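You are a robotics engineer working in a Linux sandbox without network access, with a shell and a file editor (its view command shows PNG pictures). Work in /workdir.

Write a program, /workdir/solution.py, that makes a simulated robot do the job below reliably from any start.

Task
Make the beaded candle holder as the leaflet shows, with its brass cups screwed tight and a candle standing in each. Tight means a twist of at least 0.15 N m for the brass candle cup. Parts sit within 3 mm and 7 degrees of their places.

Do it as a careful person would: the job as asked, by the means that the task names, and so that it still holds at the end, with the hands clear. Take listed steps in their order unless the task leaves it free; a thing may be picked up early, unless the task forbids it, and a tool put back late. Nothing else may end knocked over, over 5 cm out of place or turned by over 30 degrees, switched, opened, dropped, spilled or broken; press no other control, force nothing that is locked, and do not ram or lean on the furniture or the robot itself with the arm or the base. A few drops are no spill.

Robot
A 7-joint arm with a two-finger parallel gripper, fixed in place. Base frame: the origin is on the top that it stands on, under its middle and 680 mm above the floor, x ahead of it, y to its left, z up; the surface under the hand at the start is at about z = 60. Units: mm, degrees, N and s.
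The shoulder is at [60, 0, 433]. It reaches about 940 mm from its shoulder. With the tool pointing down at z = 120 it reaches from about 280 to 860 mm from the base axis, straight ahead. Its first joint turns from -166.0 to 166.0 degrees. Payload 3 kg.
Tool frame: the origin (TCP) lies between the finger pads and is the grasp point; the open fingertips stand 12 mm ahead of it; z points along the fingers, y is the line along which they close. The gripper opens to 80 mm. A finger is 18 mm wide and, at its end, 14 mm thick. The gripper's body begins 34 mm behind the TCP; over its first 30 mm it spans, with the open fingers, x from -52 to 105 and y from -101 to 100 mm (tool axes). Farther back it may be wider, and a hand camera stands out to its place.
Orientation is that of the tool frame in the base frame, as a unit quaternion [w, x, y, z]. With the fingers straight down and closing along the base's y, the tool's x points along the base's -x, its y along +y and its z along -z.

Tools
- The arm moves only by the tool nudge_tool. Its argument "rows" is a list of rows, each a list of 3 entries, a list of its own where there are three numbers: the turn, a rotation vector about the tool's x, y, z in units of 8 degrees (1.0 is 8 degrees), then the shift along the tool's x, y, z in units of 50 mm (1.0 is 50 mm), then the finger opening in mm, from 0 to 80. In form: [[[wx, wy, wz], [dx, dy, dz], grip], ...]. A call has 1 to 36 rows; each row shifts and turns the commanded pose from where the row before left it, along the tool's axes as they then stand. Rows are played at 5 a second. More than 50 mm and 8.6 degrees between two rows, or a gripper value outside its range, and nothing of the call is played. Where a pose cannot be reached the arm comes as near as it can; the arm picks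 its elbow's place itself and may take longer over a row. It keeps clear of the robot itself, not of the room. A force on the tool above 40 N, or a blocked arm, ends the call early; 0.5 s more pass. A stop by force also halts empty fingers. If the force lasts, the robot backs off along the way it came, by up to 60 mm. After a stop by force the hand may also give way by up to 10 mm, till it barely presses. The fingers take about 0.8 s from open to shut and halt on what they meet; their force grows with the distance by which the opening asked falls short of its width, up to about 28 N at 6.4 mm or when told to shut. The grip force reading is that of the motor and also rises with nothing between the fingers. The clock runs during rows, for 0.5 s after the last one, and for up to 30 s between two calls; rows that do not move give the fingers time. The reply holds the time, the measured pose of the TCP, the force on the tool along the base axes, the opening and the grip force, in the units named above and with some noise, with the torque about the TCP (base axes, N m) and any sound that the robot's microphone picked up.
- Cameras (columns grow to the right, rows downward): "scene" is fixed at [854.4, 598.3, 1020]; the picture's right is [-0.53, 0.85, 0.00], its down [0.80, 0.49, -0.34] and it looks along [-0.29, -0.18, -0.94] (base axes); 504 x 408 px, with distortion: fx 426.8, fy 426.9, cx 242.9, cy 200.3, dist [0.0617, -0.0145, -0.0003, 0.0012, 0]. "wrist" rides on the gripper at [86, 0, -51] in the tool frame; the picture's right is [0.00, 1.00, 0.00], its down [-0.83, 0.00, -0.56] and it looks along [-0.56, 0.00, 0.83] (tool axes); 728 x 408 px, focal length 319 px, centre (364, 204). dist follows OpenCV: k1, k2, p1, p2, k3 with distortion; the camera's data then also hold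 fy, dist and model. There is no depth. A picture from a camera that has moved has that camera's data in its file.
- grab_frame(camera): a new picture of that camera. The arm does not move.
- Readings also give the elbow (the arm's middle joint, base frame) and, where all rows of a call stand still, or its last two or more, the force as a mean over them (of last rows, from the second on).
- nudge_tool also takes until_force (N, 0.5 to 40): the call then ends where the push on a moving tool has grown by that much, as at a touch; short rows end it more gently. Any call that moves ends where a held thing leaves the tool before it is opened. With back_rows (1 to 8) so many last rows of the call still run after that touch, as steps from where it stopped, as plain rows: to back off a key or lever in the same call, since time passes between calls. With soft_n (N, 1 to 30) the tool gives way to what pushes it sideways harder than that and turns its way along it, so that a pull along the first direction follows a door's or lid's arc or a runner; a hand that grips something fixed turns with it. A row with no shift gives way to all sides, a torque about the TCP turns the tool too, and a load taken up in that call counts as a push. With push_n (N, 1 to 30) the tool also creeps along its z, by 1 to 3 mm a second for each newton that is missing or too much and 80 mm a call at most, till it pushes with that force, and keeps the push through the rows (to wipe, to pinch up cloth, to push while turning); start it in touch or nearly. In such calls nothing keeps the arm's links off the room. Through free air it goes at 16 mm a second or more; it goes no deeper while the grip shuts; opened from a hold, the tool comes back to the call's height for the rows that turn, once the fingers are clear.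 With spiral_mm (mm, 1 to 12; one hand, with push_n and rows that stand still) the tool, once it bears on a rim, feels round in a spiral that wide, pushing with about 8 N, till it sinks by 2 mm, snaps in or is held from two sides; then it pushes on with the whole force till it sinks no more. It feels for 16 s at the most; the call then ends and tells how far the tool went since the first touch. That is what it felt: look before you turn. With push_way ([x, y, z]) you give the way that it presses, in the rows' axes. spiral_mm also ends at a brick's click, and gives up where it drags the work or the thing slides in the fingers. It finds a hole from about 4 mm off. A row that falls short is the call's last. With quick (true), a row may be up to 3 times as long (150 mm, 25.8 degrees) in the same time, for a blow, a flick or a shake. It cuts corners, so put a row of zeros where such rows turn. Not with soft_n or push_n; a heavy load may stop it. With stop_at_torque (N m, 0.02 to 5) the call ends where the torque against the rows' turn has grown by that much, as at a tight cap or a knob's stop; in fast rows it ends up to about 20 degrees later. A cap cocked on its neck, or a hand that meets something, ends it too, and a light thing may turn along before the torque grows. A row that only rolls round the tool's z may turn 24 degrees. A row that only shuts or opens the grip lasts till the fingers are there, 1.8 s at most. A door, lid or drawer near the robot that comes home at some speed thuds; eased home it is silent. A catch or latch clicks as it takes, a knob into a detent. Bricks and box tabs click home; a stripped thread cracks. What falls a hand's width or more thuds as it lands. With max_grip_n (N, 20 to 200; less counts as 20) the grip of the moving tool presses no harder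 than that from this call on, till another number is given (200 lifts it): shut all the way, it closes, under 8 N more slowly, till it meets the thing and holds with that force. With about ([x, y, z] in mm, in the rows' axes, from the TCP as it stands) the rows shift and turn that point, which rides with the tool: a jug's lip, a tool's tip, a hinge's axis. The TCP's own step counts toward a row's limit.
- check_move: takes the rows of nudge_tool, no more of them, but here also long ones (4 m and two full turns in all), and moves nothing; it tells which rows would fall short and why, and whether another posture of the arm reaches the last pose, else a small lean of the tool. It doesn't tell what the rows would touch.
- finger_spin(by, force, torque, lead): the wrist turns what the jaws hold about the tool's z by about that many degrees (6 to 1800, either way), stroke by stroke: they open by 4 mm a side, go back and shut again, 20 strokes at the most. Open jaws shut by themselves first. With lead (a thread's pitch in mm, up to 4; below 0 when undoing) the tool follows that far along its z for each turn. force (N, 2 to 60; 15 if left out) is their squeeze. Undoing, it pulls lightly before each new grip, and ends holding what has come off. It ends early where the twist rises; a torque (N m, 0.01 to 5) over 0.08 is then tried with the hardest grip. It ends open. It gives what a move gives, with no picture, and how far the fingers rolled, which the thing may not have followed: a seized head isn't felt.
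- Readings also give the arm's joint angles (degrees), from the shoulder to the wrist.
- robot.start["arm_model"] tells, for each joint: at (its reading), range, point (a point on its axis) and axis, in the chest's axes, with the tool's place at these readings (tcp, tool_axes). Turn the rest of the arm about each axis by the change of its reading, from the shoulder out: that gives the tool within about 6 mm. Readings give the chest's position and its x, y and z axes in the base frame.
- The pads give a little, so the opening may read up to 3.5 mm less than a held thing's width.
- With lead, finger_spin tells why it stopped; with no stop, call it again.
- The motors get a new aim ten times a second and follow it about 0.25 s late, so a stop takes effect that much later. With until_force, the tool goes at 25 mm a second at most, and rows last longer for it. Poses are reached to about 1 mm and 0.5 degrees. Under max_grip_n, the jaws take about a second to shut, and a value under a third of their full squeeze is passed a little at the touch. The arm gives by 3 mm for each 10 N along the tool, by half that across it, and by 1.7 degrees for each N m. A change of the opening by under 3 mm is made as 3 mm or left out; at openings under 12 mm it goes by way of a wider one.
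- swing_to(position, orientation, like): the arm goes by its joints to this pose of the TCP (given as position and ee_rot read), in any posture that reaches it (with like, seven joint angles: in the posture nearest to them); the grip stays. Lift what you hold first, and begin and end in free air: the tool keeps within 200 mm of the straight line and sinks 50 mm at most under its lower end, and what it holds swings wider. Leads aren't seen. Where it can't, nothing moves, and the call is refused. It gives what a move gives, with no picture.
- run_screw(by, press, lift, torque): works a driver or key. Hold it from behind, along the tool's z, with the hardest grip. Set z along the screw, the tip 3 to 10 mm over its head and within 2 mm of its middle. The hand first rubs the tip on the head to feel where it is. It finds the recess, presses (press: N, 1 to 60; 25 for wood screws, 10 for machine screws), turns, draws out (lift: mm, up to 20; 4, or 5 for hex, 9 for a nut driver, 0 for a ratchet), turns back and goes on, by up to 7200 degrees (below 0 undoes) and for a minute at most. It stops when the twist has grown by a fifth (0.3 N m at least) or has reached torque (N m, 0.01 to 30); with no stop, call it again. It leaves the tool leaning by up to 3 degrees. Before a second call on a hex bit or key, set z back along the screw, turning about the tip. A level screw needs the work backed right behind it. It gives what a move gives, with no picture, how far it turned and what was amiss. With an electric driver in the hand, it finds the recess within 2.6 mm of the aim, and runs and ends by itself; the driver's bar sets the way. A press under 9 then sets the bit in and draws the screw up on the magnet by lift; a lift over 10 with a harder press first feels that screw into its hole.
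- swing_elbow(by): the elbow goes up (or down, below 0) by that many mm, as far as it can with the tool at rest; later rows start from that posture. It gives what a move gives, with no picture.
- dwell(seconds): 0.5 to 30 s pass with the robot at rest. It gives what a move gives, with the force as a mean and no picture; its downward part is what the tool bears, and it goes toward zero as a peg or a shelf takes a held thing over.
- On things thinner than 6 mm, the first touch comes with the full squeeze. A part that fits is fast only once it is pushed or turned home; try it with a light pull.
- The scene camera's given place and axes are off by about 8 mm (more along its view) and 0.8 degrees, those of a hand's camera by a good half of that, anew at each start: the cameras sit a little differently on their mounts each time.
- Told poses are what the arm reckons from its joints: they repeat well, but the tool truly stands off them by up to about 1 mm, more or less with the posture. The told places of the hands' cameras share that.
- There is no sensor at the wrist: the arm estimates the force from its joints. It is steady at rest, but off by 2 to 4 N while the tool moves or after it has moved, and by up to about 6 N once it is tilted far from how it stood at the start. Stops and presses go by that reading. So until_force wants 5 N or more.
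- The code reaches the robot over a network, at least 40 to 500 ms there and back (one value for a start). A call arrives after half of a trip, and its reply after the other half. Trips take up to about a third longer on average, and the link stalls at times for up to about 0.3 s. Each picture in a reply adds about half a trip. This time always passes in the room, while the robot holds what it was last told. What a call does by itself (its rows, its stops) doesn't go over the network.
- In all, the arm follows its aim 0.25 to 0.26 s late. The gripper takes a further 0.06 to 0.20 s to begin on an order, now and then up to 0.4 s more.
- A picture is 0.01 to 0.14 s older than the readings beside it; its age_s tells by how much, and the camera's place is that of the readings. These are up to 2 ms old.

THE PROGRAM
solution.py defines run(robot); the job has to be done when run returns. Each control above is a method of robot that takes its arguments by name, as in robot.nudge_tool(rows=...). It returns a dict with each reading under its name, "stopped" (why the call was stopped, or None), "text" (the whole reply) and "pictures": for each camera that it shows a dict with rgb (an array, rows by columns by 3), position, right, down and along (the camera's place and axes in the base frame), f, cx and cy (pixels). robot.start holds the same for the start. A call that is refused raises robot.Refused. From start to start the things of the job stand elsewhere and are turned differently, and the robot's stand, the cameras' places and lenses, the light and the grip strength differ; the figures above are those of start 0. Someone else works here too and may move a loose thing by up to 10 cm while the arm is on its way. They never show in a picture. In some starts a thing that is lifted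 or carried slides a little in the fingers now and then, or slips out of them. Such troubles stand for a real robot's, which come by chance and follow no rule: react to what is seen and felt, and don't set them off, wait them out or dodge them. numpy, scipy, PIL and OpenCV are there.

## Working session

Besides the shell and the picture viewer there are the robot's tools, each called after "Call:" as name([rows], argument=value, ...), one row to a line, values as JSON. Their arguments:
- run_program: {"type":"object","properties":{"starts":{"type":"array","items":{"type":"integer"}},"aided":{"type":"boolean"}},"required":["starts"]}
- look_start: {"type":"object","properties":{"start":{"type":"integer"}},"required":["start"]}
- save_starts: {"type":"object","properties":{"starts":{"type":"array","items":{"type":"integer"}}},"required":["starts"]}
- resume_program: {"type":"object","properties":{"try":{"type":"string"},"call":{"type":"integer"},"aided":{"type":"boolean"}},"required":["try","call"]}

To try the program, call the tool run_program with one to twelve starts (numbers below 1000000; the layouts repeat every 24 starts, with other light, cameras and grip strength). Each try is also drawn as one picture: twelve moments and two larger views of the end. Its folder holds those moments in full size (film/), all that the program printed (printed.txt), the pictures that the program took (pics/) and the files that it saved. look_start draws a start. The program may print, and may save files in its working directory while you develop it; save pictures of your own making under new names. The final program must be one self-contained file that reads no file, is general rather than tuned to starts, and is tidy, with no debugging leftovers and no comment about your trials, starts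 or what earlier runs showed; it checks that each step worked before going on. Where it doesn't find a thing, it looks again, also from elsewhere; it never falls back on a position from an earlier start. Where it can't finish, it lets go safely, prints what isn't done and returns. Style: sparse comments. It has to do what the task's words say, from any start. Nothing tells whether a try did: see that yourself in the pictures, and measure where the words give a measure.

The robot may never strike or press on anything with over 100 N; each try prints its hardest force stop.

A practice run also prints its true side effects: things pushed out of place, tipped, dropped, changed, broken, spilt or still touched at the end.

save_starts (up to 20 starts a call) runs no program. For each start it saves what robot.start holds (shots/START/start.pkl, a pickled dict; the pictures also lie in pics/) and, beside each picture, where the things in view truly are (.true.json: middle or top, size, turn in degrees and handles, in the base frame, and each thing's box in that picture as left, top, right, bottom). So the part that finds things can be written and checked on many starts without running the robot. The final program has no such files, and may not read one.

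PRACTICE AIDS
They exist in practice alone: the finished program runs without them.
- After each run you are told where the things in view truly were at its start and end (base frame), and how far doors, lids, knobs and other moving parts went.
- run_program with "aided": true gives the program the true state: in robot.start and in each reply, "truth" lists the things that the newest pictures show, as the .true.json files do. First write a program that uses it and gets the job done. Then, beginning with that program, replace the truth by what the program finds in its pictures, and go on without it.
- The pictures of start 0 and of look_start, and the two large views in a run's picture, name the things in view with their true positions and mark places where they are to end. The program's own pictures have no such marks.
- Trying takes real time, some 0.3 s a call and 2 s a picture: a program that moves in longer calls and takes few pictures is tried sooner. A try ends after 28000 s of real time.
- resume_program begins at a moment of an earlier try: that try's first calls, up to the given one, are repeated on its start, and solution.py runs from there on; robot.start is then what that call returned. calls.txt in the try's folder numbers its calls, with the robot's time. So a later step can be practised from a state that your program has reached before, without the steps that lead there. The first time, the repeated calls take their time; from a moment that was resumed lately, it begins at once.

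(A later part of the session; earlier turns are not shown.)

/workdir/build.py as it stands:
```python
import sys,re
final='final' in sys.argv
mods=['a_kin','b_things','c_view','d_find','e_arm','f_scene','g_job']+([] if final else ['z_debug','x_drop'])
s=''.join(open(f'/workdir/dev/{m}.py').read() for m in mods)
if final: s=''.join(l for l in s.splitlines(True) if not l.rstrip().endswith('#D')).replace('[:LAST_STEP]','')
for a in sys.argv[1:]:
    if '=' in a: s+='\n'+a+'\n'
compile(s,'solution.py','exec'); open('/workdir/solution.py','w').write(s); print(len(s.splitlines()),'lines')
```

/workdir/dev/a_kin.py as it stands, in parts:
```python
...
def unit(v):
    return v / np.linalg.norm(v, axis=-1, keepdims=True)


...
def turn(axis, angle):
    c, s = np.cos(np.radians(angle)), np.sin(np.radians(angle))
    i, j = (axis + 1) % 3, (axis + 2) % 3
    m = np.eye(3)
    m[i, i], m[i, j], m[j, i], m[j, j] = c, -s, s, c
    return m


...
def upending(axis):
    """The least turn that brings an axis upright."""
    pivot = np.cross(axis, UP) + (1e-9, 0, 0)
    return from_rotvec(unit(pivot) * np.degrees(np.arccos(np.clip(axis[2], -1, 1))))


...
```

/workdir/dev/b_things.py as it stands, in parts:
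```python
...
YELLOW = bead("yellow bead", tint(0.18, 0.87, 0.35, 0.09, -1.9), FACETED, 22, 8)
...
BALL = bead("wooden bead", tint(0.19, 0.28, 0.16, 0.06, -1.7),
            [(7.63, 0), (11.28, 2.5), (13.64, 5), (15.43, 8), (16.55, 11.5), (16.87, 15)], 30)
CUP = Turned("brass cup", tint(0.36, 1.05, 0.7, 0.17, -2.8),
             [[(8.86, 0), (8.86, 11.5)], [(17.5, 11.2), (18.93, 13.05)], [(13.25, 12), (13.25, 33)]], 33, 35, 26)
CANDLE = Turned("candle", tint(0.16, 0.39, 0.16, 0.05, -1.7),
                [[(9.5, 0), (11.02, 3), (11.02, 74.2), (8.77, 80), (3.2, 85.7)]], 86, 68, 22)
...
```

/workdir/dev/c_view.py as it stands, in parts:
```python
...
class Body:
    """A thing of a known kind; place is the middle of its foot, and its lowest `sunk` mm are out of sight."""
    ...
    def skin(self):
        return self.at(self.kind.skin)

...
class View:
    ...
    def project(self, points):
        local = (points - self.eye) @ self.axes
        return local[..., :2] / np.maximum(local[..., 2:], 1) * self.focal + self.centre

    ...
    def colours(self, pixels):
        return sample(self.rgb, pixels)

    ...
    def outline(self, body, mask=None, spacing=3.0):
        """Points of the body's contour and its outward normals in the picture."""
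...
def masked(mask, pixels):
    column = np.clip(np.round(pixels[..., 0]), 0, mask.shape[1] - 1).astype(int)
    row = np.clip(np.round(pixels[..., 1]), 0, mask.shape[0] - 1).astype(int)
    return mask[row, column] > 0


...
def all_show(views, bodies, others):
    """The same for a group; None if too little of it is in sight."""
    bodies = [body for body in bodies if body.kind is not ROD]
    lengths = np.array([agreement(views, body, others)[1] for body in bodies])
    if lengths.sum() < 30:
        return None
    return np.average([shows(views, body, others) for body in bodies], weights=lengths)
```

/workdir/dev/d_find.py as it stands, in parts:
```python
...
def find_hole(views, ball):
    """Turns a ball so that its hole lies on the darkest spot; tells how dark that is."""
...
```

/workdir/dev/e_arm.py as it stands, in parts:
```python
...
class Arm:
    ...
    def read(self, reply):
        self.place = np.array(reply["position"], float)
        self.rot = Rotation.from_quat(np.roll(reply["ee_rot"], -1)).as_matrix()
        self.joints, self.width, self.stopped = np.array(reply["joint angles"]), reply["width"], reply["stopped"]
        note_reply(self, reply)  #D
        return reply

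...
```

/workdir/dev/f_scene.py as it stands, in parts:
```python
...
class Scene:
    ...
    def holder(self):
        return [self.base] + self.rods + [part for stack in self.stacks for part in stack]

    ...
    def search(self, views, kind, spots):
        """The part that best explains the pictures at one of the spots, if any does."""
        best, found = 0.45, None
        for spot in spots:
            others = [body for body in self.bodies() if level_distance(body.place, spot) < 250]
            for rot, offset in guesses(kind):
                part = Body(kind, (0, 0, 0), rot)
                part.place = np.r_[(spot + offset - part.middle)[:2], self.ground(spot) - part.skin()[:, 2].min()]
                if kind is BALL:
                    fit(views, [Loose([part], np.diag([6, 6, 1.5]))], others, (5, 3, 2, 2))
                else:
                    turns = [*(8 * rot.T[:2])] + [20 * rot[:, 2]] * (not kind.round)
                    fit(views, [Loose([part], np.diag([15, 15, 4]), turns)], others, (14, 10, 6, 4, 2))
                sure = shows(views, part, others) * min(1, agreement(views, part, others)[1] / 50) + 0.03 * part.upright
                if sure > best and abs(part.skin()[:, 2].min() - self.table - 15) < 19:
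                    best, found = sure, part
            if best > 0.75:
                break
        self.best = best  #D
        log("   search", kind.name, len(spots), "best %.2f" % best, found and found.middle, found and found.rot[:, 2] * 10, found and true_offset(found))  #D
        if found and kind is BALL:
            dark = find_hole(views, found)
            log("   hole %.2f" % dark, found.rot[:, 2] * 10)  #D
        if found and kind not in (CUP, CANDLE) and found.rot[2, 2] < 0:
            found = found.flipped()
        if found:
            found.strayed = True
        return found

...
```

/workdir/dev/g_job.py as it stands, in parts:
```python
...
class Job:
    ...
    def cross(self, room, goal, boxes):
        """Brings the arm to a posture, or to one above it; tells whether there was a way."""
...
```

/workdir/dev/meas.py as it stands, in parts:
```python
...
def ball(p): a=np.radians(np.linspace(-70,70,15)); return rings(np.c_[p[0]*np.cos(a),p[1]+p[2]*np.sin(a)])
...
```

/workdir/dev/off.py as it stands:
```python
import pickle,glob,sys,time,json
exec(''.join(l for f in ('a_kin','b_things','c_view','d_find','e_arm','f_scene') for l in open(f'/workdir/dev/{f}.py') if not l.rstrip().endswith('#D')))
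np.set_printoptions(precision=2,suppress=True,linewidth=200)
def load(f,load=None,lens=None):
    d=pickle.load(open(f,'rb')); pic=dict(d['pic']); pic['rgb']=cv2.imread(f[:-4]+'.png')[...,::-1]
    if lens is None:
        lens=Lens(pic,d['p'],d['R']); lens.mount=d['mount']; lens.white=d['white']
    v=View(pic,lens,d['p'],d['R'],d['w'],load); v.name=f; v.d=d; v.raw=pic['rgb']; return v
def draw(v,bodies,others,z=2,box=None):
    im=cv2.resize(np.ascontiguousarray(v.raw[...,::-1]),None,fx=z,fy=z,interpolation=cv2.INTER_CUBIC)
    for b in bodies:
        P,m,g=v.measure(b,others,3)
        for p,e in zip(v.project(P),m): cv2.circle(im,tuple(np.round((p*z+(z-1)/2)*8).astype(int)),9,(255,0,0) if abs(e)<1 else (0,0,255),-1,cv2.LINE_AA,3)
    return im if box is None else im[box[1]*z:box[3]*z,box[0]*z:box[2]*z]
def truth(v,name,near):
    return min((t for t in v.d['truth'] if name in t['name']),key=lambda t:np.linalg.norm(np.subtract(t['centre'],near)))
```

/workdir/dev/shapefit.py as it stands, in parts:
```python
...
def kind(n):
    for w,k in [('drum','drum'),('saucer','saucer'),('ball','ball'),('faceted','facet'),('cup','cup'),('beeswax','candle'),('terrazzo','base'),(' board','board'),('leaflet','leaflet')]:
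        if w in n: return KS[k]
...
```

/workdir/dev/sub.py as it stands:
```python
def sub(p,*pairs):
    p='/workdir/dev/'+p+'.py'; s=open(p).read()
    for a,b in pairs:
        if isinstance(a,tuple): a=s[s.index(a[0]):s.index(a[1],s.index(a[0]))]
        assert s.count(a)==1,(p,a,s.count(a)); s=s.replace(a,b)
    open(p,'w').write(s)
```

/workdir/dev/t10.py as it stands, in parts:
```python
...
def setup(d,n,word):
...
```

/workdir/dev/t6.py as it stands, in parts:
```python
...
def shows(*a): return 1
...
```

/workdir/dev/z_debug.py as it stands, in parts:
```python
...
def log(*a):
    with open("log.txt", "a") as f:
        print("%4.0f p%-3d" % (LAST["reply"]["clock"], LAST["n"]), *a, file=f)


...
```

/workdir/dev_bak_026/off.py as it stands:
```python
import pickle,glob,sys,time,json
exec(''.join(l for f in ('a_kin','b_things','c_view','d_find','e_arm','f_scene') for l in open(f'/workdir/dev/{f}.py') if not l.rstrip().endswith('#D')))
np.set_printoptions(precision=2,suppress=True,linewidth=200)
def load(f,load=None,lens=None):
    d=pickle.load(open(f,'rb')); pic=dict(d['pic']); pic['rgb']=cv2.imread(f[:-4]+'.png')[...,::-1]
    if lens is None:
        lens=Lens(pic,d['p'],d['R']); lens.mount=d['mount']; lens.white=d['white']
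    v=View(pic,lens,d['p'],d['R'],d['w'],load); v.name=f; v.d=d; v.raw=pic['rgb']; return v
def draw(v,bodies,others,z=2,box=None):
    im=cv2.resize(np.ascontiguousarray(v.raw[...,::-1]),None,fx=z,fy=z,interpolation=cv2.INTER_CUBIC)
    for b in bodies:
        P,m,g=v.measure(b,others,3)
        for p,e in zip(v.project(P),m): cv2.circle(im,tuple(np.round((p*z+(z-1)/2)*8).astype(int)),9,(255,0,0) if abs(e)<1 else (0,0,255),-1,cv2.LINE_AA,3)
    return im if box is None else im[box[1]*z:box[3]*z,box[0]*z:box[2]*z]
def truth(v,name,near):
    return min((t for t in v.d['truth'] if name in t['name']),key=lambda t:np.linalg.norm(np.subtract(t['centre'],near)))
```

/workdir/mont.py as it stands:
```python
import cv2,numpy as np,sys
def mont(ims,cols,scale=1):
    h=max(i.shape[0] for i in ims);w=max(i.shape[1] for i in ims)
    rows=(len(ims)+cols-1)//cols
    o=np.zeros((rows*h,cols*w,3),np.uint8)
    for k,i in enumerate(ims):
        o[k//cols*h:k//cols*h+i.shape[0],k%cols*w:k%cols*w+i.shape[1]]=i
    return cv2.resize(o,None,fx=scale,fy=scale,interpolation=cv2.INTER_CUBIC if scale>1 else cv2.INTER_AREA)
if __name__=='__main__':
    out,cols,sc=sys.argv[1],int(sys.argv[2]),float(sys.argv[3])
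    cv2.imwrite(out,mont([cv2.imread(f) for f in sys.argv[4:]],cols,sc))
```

View /workdir/runs/034_start70/film.png

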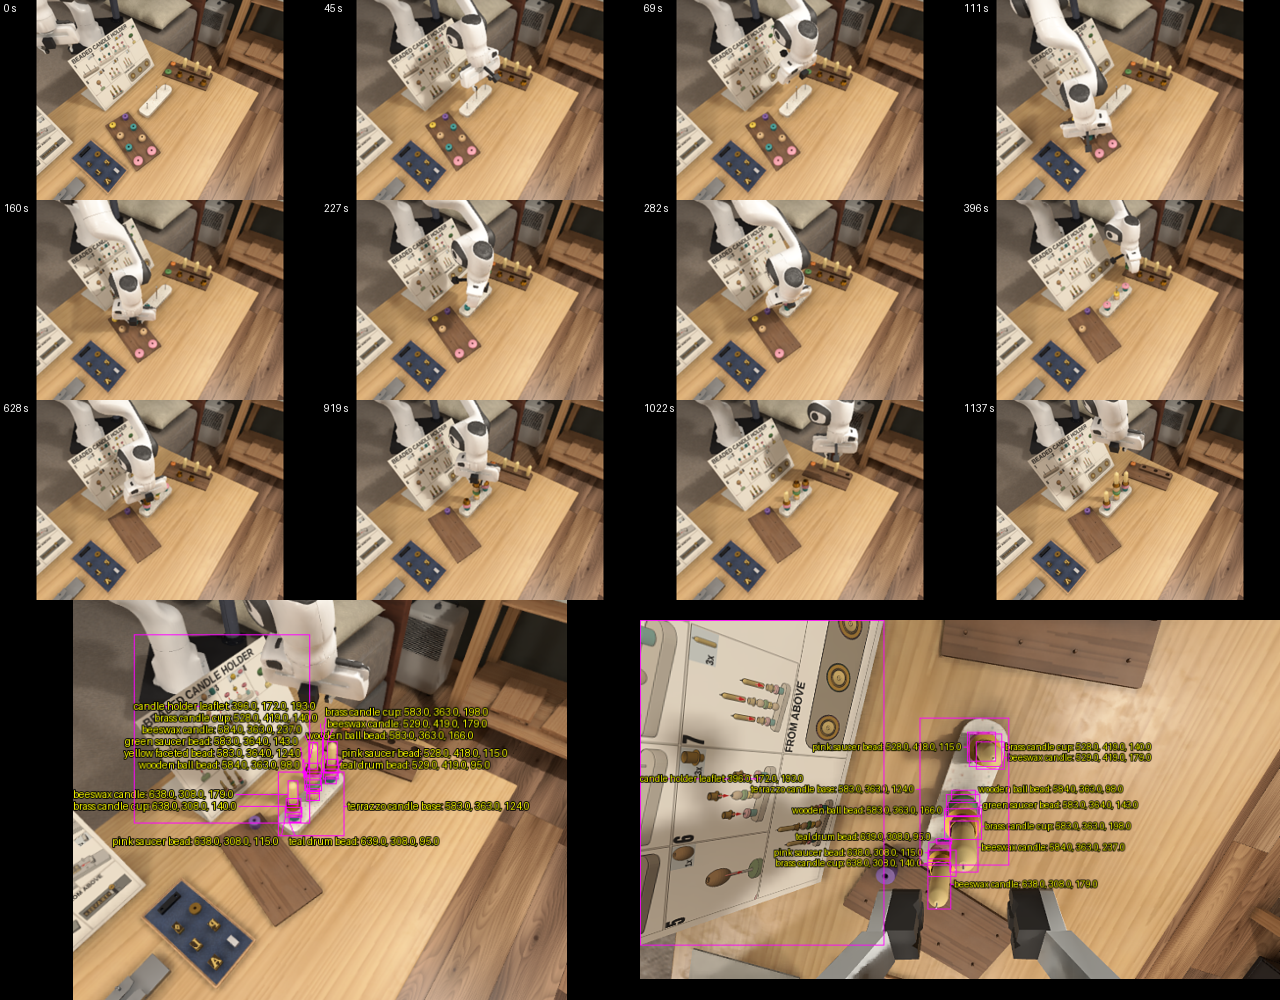

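```bash
cd /workdir; awk '$1>=320 && $1<=470' runs/034_start69/log.txt | cut -c1-220; python3 mont.py v/a.png 2 0.8 runs/034_start69/v040.png runs/034_start69/v041.png runs/034_start69/v045.png runs/034_start69/v046.png
```

```text
 322 p33   grip 32.2 [0.  0.1 0.4]
 325 p33     STOP the held thing left the tool; the commanded pose is now the measured one [744.  218.1 142.3] 0.0
 325 p33  LOST the wooden bead slipped out
 330 p33    travel [777.6 234.8 322.3] yaw -162 tilt -15 height 261 [  18.3   35.5   -0.3   88.     0.2   41.5 -180. ]
 337 p34    travel [735.  184.2 322.3] yaw 78 tilt -15 height 262 [ 17.8  37.7   1.   78.7 -14.2  71.9 -54. ]
 343 p35    travel [712.5 246.4 322.3] yaw -42 tilt -15 height 262 [17.8 37.2 -0.5 79.5 13.9 71.6 54. ]
 344 p36     search wooden bead 10 best 0.98 [750.8 187.2  84.5] [ 0.  0. 10.] true [ 0.2 -0.2 -0.5] tilt 116
 344 p36     hole 0.26 [-1.5  8.5  5. ]
 357 p36    travel [801.6 202.2 197.5] yaw -165 tilt 10 height 137 [  15.4   73.    -0.3   33.5    0.3   83.5 -180. ]
 364 p37    travel [738.3 135.7 197.5] yaw 75 tilt 10 height 137 [ 10.2  40.2  -0.2  96.5  14.5  39.9 -76. ]
 371 p38    travel [712.4 223.7 197.5] yaw -45 tilt 10 height 137 [ 20.   39.9   0.2  97.1 -14.5  39.6  76. ]
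 372 p39     search wooden bead 1 best 0.98 [750.9 187.   84.7] [ 0.  0. 10.] true [ 0.1  0.  -0.7] tilt 116
 372 p39     hole 0.95 [-1.2  9.   4.2]
 372 p39   choose cost 4.3 
 381 p39    travel [750.9 187.  140.5] yaw -262 tilt -35 height 80 [ 21.9  59.2   1.   70.9 -38.4  65.7 -54. ]
 384 p40   pre [-0.7  0.1  0. ] shows 0.95 true [ 0.8 -0.1 -0.7] tilt 116 drift [0. 0. 0.]
 388 p40   grip 32.6 [ 0.2  0.2 -0.2]
 395 p40    travel [583.5 364.  212. ] yaw 30 tilt 31 height 185 [ 41.8  30.1  -6.7 126.8  -0.1  -7.2   7. ]
 398 p41   aim base [-0.3 -0.3 -0.4] part [ 0.2  0.2 -0.3] [ 0.  -0.6 -0. ] shows [2.3 9.6] w 32.6 drift [-0.2 -0.1  0.1] true [ 0.6  0.4 -0.2] tilt 179
 398 p41  LOST the base is not in its place
 407 p41    travel [614.5 387.  322.3] yaw -145 tilt -15 height 262 [  35.2   22.3   -0.3  109.5    0.2   33.2 -180. ]
 414 p42    travel [588.3 326.3 322.3] yaw -265 tilt -15 height 261 [ 34.4  23.1   0.7 102.3 -14.8  63.1 -52. ]
 420 p43    travel [548.9 379.3 322.3] yaw -25 tilt -15 height 262 [ 34.6  22.7  -0.1 102.9  14.6  62.9  52. ]
 427 p44    travel [583.3 364.  212. ] yaw 30 tilt 31 height 166 [ 41.8  30.1  -6.7 126.8  -0.1  -7.2   7. ]
 429 p45   aim base [-0.3 -0.3 -0.2] part [-0.   0.2  0.5] [ 0.  -0.2 -0. ] shows [ 7.9 10. ] w 32.2 drift [0.  0.  0.3] true [ 1.2  0.4 -0.5] tilt 179
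 435 p45   put (0, 0) sunk 33.5 of 34.0 [-0.1 -0.5] [-0.8 -0.1]  F [0.4, 0.7, 1.5]
 439 p46   seen 0.83 [ 0.   0.1 -0.6] true [0.8 0.4 0.1] tilt 180 base yaw 135.1
 439 p46  brass cup 0
 439 p46   choose cost 0.0 
 446 p46    travel [500.8 583.4 158.5] yaw -190 tilt 0 height 158 [  52.8   52.7    0.1   78.9   -0.2   48.4 -117. ]
 450 p47   pre [-0.2  0.2  0. ] shows 0.61 true [-0.6  0.5 -0. ] tilt 0 drift [0. 0. 0.]
 454 p47   grip 26.3 [-0.  -0.1  0.7]
 459 p47    travel [638.5 308.5 185.6] yaw -270 tilt -0 height 174 [ 27.9  37.6   0.2 102.3   0.   40.5 -62. ]
 462 p48   aim base [ 0.3  0.7 -0.3] part [-0.2  0.  -0.3] [ 0.3  0.  -0. ] shows [9.2 9.2] w 26.3 drift [-0.3  0.   0. ] true [-0.  -0.1 -1.1] tilt 1
 466 p48   put (0, 0) sunk 1.9 of 7.0 [-0.1 -0.3] [ 0.  -0.4] stopped F [0.6, -0.1, 0.8]
 470 p49   seen 0.79 [0.1 0.1 3.5] true [ 0.2 -0.   0.5] tilt 0 base yaw 134.9
```

View /workdir/v/a.png

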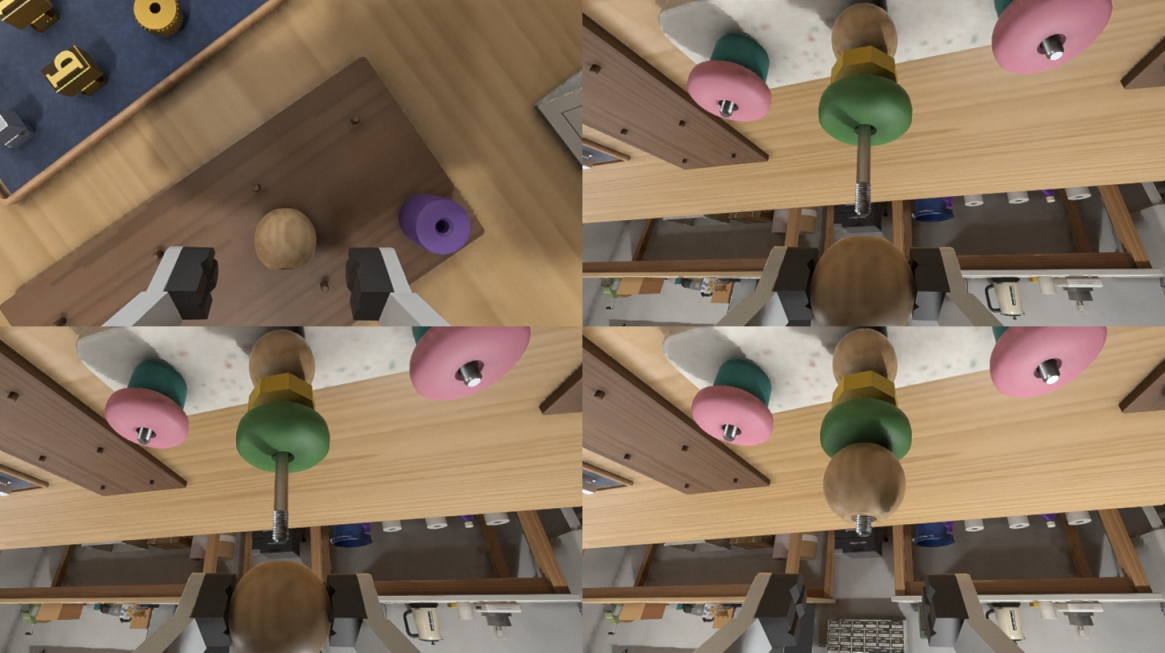

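```bash
cd /workdir; grep " spin " runs/034_start69/log.txt | cut -c1-260; cat dev/sub.py; cat dev/t10.py; ls runs/034_start69 | grep -v '^v'; tail -5 runs/034_start69/calls.txt | cut -c1-200
```

```text
 543 p49  spin 1100 1090.0 None [639.  308.9 160.3] 41.6
 610 p49  spin 638 542.0 the twist at the wrist rose to the torque asked for [637.7 307.5 159.6] 41.8
 711 p53  spin 1100 1000.0 None [528.  418.5 161.1] 41.8
 759 p53  spin 728 462.0 the twist at the wrist rose to the torque asked for [527.6 418.4 160.5] 41.8
 858 p57  spin 1100 1100.0 None [582.9 363.5 217.2] 40.7
 893 p57  spin 628 322.0 the twist at the wrist rose to the torque asked for [582.5 363.4 216.1] 40.7
def sub(p,*pairs):
    p='/workdir/dev/'+p+'.py'; s=open(p).read()
    for a,b in pairs:
        if isinstance(a,tuple): a=s[s.index(a[0]):s.index(a[1],s.index(a[0]))]
        assert s.count(a)==1,(p,a,s.count(a)); s=s.replace(a,b)
    open(p,'w').write(s)
exec(open('/workdir/dev/off.py').read().replace("if not l.rstrip().endswith('#D')","if not l.rstrip().endswith('#D') or 'self.best' in l"))
import re
np.set_printoptions(precision=1)
NAMES={'teal':TEAL,'purple':PURPLE,'pink':PINK,'green':GREEN,'yellow':YELLOW,'orange':ORANGE,'wooden':BALL,'brass':CUP,'beeswax':CANDLE}
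def cases(word,pats=('027_*','033_*')):
    for d in sorted(sum((glob.glob('/workdir/runs/'+p) for p in pats),[])):
        done=set()
        for l in open(d+'/log.txt'):
            m=re.search(r'p(\d+) +search (\w+)',l)
            if m and m[2]==word and m[1] not in done:
                done.add(m[1]); n=int(m[1]); yield d,n
def setup(d,n,word):
    v0=load(d+'/v%03d.pkl'%n); views=[load(d+'/v%03d.pkl'%k,lens=v0.lens) for k in (n-2,n-1)]+[v0]
    T={}
    for k in range(n-2,n+1):
        for t in pickle.load(open(d+'/v%03d.pkl'%k,'rb'))['truth']: T[t['name'],tuple(np.round(np.array(t['centre'])/8))]=t
    T=list(T.values()); sc=Scene.__new__(Scene); off=np.array([.7,.5,.8])
    old=sum((pickle.load(open(d+'/v%03d.pkl'%k,'rb'))['truth'] for k in range(1,n+1)),[])[::-1]
    pick=lambda s:next(t for t in old if s in t['name'])
    sc.table=(0 if pick('terrazzo')['centre'][2]<100 else 60)-off[2]
    flat=lambda K,t:Body(K,np.r_[(t['centre']-off)[:2],sc.table],turn(2,t['yaw']))
    sc.base=flat(BASE,pick('terrazzo')); sc.boards=[flat(BOARD,pick(s)) for s in ('bead board','candle board')]
    f=pick('leaflet'); R=turn(2,f['yaw']); sc.leaflet=Body(LEAFLET,np.r_[f['centre'][:2],sc.table]-R@(0,96.5,0),R)
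    sc.rods=[Body(ROD,sc.base.at(top)) for top in ROD_TOPS]; sc.stacks=[[],[],[]]; sc.parts=[]; stray=[]
    pegs=np.array([b.at((x,y,0)) for b in sc.boards for x,y in PEGS]+[r.place for r in sc.rods])
    for t in T:
        K=NAMES.get(t['name'].split()[0])
        if K is None: continue
        c=t['centre']-off
        if level_distance(pegs,c).min()>6 or 20<t['tilt']<160:
            if K is NAMES[word]: stray.append(t); continue
        sc.parts.append(Body(K,c-(0,0,K.height/2)))
    return sc,views,stray
if __name__=='__main__':
  word=sys.argv[1]; K=NAMES[word]
  for d,n in cases('candle' if word=='beeswax' else word):
    sc,views,stray=setup(d,n,word)
    if not stray or stray[0]['centre'][2]<-100: continue
    c=stray[0]['centre']-np.array([.7,.5,.8]); t0=time.time()
    spots=likely_spots(views,K,sc.bodies()+[sc.leaflet],c+(30,20,0),sc.table+20); e=level_distance(spots,c)
    b=Body(K,c-(0,0,K.height/2)); fit(views,[Loose([b],np.eye(3))],sc.bodies(),(3,2))
    f=sc.search(views,K,spots)
    print(d[-11:],n,'px %.0f'%np.mean([5400/np.linalg.norm(v.eye-c) for v in views]),'rank',e.argmin(),'off %.0f'%e.min(),'true shows %.2f'%shows(views,b,sc.bodies()),agreement(views,b,sc.bodies())[1],'| found %.2f'%sc.best,f and '%.1f'%np.linalg.norm(f.middle-c),f and 'tilt %.0f/%.0f'%(np.degrees(np.arccos(f.rot[2,2])),stray[0]['tilt']),'%.0fs'%(time.time()-t0),flush=True)
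calls.txt
film
film.png
log.txt
pics
printed.txt
solution.py
482 1011.3 s grab_frame
483 1013.5 s swing_to
484 1015.5 s swing_to
485 1016.7 s dwell
486 1016.8 s grab_frame
```

```bash
cd /workdir; cat runs/*/log.txt | grep " spin " | sed -E 's/.*spin [0-9]+ [-0-9.]+ //; s/\[.*//' | sort | uniq -c; cat runs/*/log.txt | grep -E "SOUND" | sed -E 's/.*SOUND//' | cut -c1-60 | sort | uniq -c; python3 dev/t10.py yellow
```

```text
     35 None 
     33 the twist at the wrist rose to the torque asked for 
027_start28 95 px 16 rank 0 off 5 true shows 0.60 99 | found 0.71 2.7 tilt 1/0 4s
027_start28 98 px 25 rank 0 off 5 true shows 0.52 151 | found 0.70 0.6 tilt 32/0 2s
027_start33 65 px 16 rank 0 off 5 true shows 0.54 92 | found 0.69 1.9 tilt 1/136 3s
027_start33 68 px 26 rank 0 off 5 true shows 0.58 135 | found 0.64 1.2 tilt 35/136 2s
033_start36 82 px 16 rank 0 off 0 true shows 0.74 97 | found 0.82 1.8 tilt 1/45 1s
033_start36 85 px 25 rank 0 off 0 true shows 0.54 149 | found 0.74 1.4 tilt 39/45 3s
033_start36 92 px 25 rank 0 off 0 true shows 0.52 149 | found 0.76 1.5 tilt 38/45 1s
033_start38 72 px 16 rank 0 off 0 true shows 0.68 96 | found 0.78 1.2 tilt 1/0 1s
033_start38 75 px 24 rank 0 off 0 true shows 0.48 147 | found 0.70 3.0 tilt 30/0 3s
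033_start38 79 px 15 rank 0 off 0 true shows 0.67 93 | found 0.74 1.0 tilt 1/0 1s
033_start38 82 px 24 rank 0 off 5 true shows 0.58 144 | found 0.69 1.4 tilt 4/0 1s
```

```bash
cd /workdir; cat dev/off.py; cat > dev/t11.py <<'E'
import sys; sys.argv=['x']
exec(open('/workdir/dev/t10.py').read().split("if __name__")[0])
rows=[]
for d,n in [('027_start28',98),('027_start33',68),('033_start36',85),('033_start38',75)]:
    sc,views,stray=setup('/workdir/runs/'+d,n,'yellow'); c=stray[0]['centre']-np.array([.7,.5,.8])
    f=sc.search(views,YELLOW,[c]); row=[]
    for over in (0,1):
      for v in views:
        u=v.project(c); x,y=int(u[0])-40,int(u[1])-40
        im=cv2.resize(np.clip(v.rgb[y:y+80,x:x+80],0,255).astype(np.uint8),None,fx=2.5,fy=2.5,interpolation=cv2.INTER_CUBIC)
        if over:
            for p in v.project(v.outline(f)[0]): cv2.circle(im,tuple(np.round((p-(x,y)+.5)*2.5-.5).astype(int)),1,(255,0,255),-1)
        row.append(im)
    rows.append(np.hstack(row))
cv2.imwrite('/workdir/v/a.png',np.vstack(rows)[...,::-1])
E
python3 dev/t11.py
```

```text
import pickle,glob,sys,time,json
exec(''.join(l for f in ('a_kin','b_things','c_view','d_find','e_arm','f_scene') for l in open(f'/workdir/dev/{f}.py') if not l.rstrip().endswith('#D')))
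np.set_printoptions(precision=2,suppress=True,linewidth=200)
def load(f,load=None,lens=None):
    d=pickle.load(open(f,'rb')); pic=dict(d['pic']); pic['rgb']=cv2.imread(f[:-4]+'.png')[...,::-1]
    if lens is None:
        lens=Lens(pic,d['p'],d['R']); lens.mount=d['mount']; lens.white=d['white']
    v=View(pic,lens,d['p'],d['R'],d['w'],load); v.name=f; v.d=d; v.raw=pic['rgb']; return v
def draw(v,bodies,others,z=2,box=None):
    im=cv2.resize(np.ascontiguousarray(v.raw[...,::-1]),None,fx=z,fy=z,interpolation=cv2.INTER_CUBIC)
    for b in bodies:
        P,m,g=v.measure(b,others,3)
        for p,e in zip(v.project(P),m): cv2.circle(im,tuple(np.round((p*z+(z-1)/2)*8).astype(int)),9,(255,0,0) if abs(e)<1 else (0,0,255),-1,cv2.LINE_AA,3)
    return im if box is None else im[box[1]*z:box[3]*z,box[0]*z:box[2]*z]
def truth(v,name,near):
    return min((t for t in v.d['truth'] if name in t['name']),key=lambda t:np.linalg.norm(np.subtract(t['centre'],near)))
```

View /workdir/v/a.png

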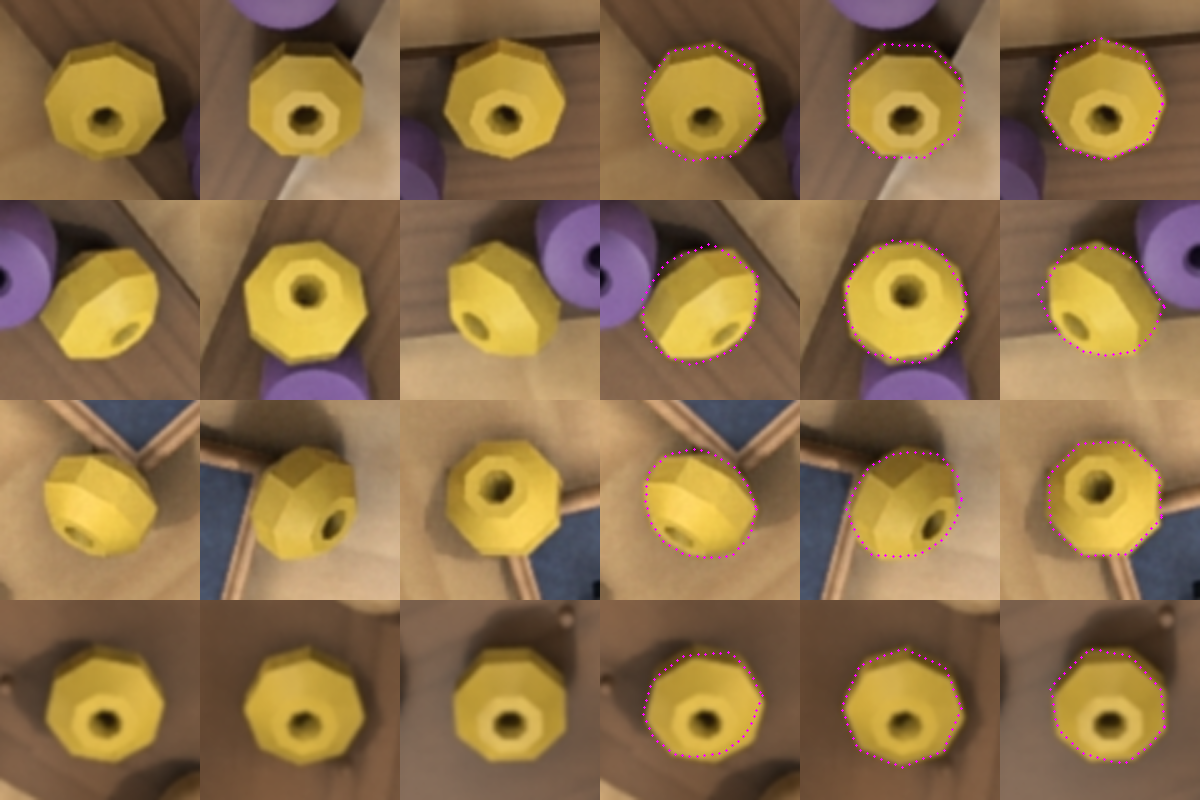

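```bash
cd /workdir; cat > /tmp/e.py <<'E'
import sys; sys.path.insert(0,'/workdir/dev')
from sub import sub
sub('d_find',(('    leans = {CUP','\n\ndef find_hole'),'''    leans = {CUP: (50, 106), CANDLE: (90,), YELLOW: (45, 90)}.get(kind, (35, 90))
    standing = [turn(2, roll) for roll in ([0] if kind.round else [0, 11, 22, 34])] + [turn(0, 180)] * (kind is CUP)
    lying = [turn(2, yaw) @ turn(1, lean) @ turn(2, 22.5) for lean in leans for yaw in range(0, 360, 30)]
    return [(rot, 0) for rot in standing + lying]
'''))
sub('g_job',('''        sure = [shows(views, body, others) for body in (holder[0], part)]
''','''        sure = [all_show(views, holder, others) or 0, shows(views, part, others)]  #D
'''),('''        if sure[0] < 0.4:
''','''        if (all_show(views, holder, others) or 0) < 0.4:
'''))
E
python3 /tmp/e.py; python3 dev/t10.py yellow; python3 dev/t11.py
```

```text
027_start28 95 px 16 rank 0 off 5 true shows 0.60 99 | found 0.79 2.7 tilt 1/0 1s
027_start28 98 px 25 rank 0 off 5 true shows 0.52 151 | found 0.74 0.7 tilt 7/0 2s
027_start33 65 px 16 rank 0 off 5 true shows 0.54 92 | found 0.71 2.1 tilt 44/136 3s
027_start33 68 px 26 rank 0 off 5 true shows 0.58 135 | found 0.67 1.2 tilt 47/136 2s
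033_start36 82 px 16 rank 0 off 0 true shows 0.74 97 | found 0.83 1.9 tilt 2/45 1s
033_start36 85 px 25 rank 0 off 0 true shows 0.54 149 | found 0.76 1.5 tilt 48/45 1s
033_start36 92 px 25 rank 0 off 0 true shows 0.52 149 | found 0.78 1.6 tilt 43/45 1s
033_start38 72 px 16 rank 0 off 0 true shows 0.68 96 | found 0.78 1.2 tilt 1/0 1s
033_start38 75 px 24 rank 0 off 0 true shows 0.48 147 | found 0.68 3.1 tilt 36/0 4s
033_start38 79 px 15 rank 0 off 0 true shows 0.67 93 | found 0.74 1.0 tilt 1/0 1s
033_start38 82 px 24 rank 0 off 5 true shows 0.58 144 | found 0.73 1.4 tilt 4/0 1s
```

View /workdir/v/a.png

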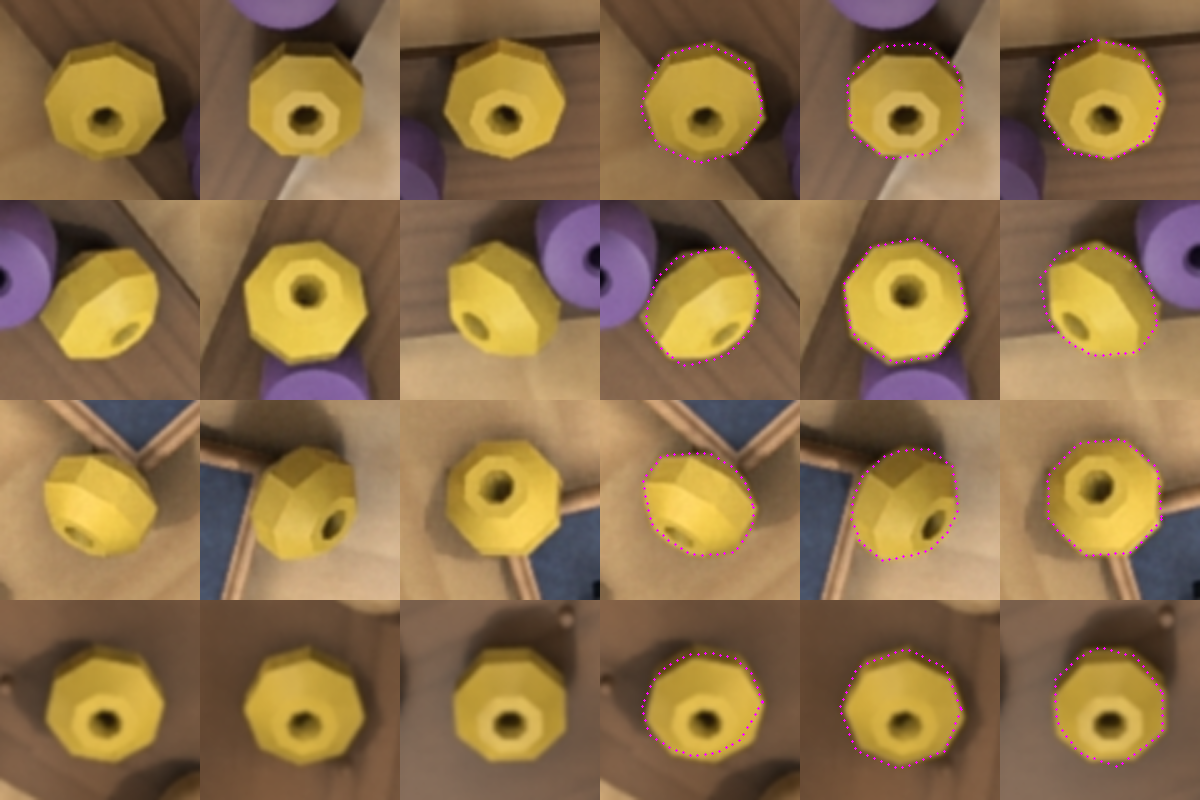

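```bash
cd /workdir; cat > /tmp/e.py <<'E'
import sys; sys.path.insert(0,'/workdir/dev')
from sub import sub
s=open('/workdir/dev/d_find.py').read()
s=s[:s.index('def find_hole')]+'''def bore_darkness(views, part, axes):
    """For each of the axes, how much darker than its rim the pictures show a bead's hole there."""
    across, half = unit(np.cross(axes, (1, 0.01, 0))), part.kind.height / 2
    angles = np.linspace(0, 2 * np.pi, 10, endpoint=False)[:, None]
    ring = np.cos(angles) * across[:, None] + np.sin(angles) * np.cross(axes, across)[:, None]
    total, weight = 0, 0.3
    for view, end in product(views, (axes, -axes)):
        spots = [view.project(part.middle + (half - depth) * end[:, None] + r * ring)
                 for depth, r in ((1.5, 2.4), (0.7, 8.5))]
        bore, rim = (np.log(view.colours(pixels).mean(-1)) for pixels in spots)
        clear = np.clip(2 * end @ unit(view.eye - part.middle) - 0.8, 0, 1) * ~masked(view.blind, spots[0]).any(1)
        total, weight = total + clear * (np.percentile(rim, 25, axis=1) - bore.mean(1)), weight + clear
    return total / weight


def turned_to_hole(views, ball):
    lean, yaw = np.arccos(np.linspace(1, 0, 4000)), 2.39996 * np.arange(4000)
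    axes = np.column_stack([np.sin(lean) * np.cos(yaw), np.sin(lean) * np.sin(yaw), np.cos(lean)])
    axis = axes[np.argmax(bore_darkness(views, ball, axes))]
    return Body(BALL, ball.middle - axis * BALL.height / 2, upending(axis).T)
'''
open('/workdir/dev/d_find.py','w').write(s)
sub('f_scene',('''                if sure > best and abs(part.skin()''','''                if not kind.round:
                    sure += 0.25 * (np.clip(bore_darkness(views, part, part.rot.T[2:])[0], 0, 0.8) - 0.4)
                if sure > best and abs(part.skin()'''),
('''            dark = find_hole(views, found)
            log("   hole %.2f" % dark, found.rot[:, 2] * 10)  #D
''','''            found = turned_to_hole(views, found)
            log("   hole %.2f" % bore_darkness(views, found, found.rot.T[2:])[0], found.rot[:, 2] * 10)  #D
'''))
E
python3 /tmp/e.py; python3 dev/t10.py yellow; python3 dev/t10.py wooden
```

```text
027_start28 95 px 16 rank 0 off 5 true shows 0.60 99 | found 0.89 2.7 tilt 1/0 1s
027_start28 98 px 25 rank 0 off 5 true shows 0.52 151 | found 0.83 1.1 tilt 1/0 1s
027_start33 65 px 16 rank 0 off 5 true shows 0.54 92 | found 0.70 2.1 tilt 44/136 5s
027_start33 68 px 26 rank 0 off 5 true shows 0.58 135 | found 0.67 1.2 tilt 47/136 2s
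033_start36 82 px 16 rank 0 off 0 true shows 0.74 97 | found 0.73 1.9 tilt 2/45 4s
033_start36 85 px 25 rank 0 off 0 true shows 0.54 149 | found 0.83 1.5 tilt 48/45 1s
033_start36 92 px 25 rank 0 off 0 true shows 0.52 149 | found 0.83 1.8 tilt 47/45 1s
033_start38 72 px 16 rank 0 off 0 true shows 0.68 96 | found 0.83 1.2 tilt 1/0 1s
033_start38 75 px 24 rank 0 off 0 true shows 0.48 147 | found 0.73 3.0 tilt 3/0 5s
033_start38 79 px 15 rank 0 off 0 true shows 0.67 93 | found 0.78 1.0 tilt 1/0 2s
033_start38 82 px 24 rank 0 off 5 true shows 0.58 144 | found 0.81 1.4 tilt 4/0 1s
027_start28 50 px 15 rank 0 off 15 true shows 0.83 108 | found 0.89 1.5 tilt 62/60 1s
027_start28 53 px 11 rank 0 off 10 true shows 0.75 73 | found 0.78 1.3 tilt 61/60 1s
027_start28 56 px 11 rank 3 off 229 true shows 0.00 0 | found 0.45 None None 5s
027_start28 59 px 10 rank 2 off 237 true shows 0.00 0 | found 0.45 None None 5s
027_start28 62 px 9 rank 0 off 21 true shows 0.70 47 | found 0.61 1.1 tilt 59/60 4s
027_start28 65 px 11 rank 0 off 11 true shows 0.69 72 | found 0.77 1.0 tilt 64/60 1s
027_start28 68 px 25 rank 0 off 7 true shows 0.69 159 | found 0.71 0.8 tilt 60/60 5s
027_start28 115 px 15 rank 0 off 11 true shows 0.71 105 | found 0.76 1.3 tilt 57/84 1s
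027_start28 118 px 11 rank 0 off 7 true shows 0.71 72 | found 0.80 1.5 tilt 63/84 1s
027_start28 121 px 25 rank 1 off 10 true shows 0.71 158 | found 0.72 1.3 tilt 86/84 4s
027_start28 125 px 16 rank 0 off 5 true shows 0.74 103 | found 0.82 1.1 tilt 74/96 1s
027_start28 128 px 25 rank 0 off 0 true shows 0.75 157 | found 0.77 0.9 tilt 89/96 1s
027_start33 35 px 15 rank 0 off 5 true shows 0.91 112 | found 0.94 1.5 tilt 60/64 1s
027_start33 38 px 26 rank 1 off 7 true shows 0.81 165 | found 0.85 0.6 tilt 60/64 2s
027_start33 85 px 16 rank 0 off 5 true shows 0.97 105 | found 1.00 0.4 tilt 62/60 1s
027_start33 88 px 26 rank 4 off 7 true shows 0.79 165 | found 0.85 1.1 tilt 57/60 2s
033_start36 35 px 15 rank 0 off 5 true shows 0.53 108 | found 0.69 2.1 tilt 2/180 5s
033_start36 38 px 25 rank 4 off 5 true shows 0.70 158 | found 0.74 1.9 tilt 2/180 4s
033_start36 45 px 25 rank 3 off 5 true shows 0.65 157 | found 0.73 1.8 tilt 0/180 4s
033_start36 52 px 25 rank 3 off 5 true shows 0.60 158 | found 0.71 1.8 tilt 2/180 4s
033_start36 109 px 16 rank 0 off 0 true shows 0.93 105 | found 0.97 1.3 tilt 3/180 1s
033_start36 112 px 26 rank 0 off 0 true shows 0.97 162 | found 1.01 1.5 tilt 0/180 1s
033_start38 42 px 16 rank 0 off 11 true shows 0.56 100 | found 0.68 1.8 tilt 5/180 7s
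033_start38 45 px 24 rank 0 off 5 true shows 0.75 153 | found 0.75 1.7 tilt 2/180 7s
033_start38 99 px 14 rank 2 off 10 true shows 0.59 107 | found 0.60 2.9 tilt 51/84 4s
033_start38 102 px 24 rank 2 off 14 true shows 0.69 153 | found 0.75 1.6 tilt 79/84 6s
033_start38 106 px 16 rank 0 off 11 true shows 0.65 99 | found 0.68 1.0 tilt 73/84 7s
033_start38 109 px 11 rank 0 off 11 true shows 0.54 69 | found 0.61 1.1 tilt 74/84 5s
033_start38 112 px 10 rank 0 off 10 true shows 0.67 72 | found 0.75 1.0 tilt 83/84 2s
033_start38 115 px 10 rank 0 off 14 true shows 0.69 74 | found 0.75 1.8 tilt 80/84 5s
033_start38 118 px 24 rank 0 off 11 true shows 0.49 154 | found 0.50 1.3 tilt 82/84 6s
033_start38 121 px 16 rank 0 off 11 true shows 0.67 99 | found 0.66 1.6 tilt 80/84 5s
033_start38 124 px 11 rank 0 off 11 true shows 0.68 69 | found 0.77 1.1 tilt 75/84 1s
033_start38 127 px 24 rank 0 off 11 true shows 0.43 153 | found 0.51 1.7 tilt 83/84 6s
```

```bash
cd /workdir; python3 build.py
```

```text
1619 lines
```

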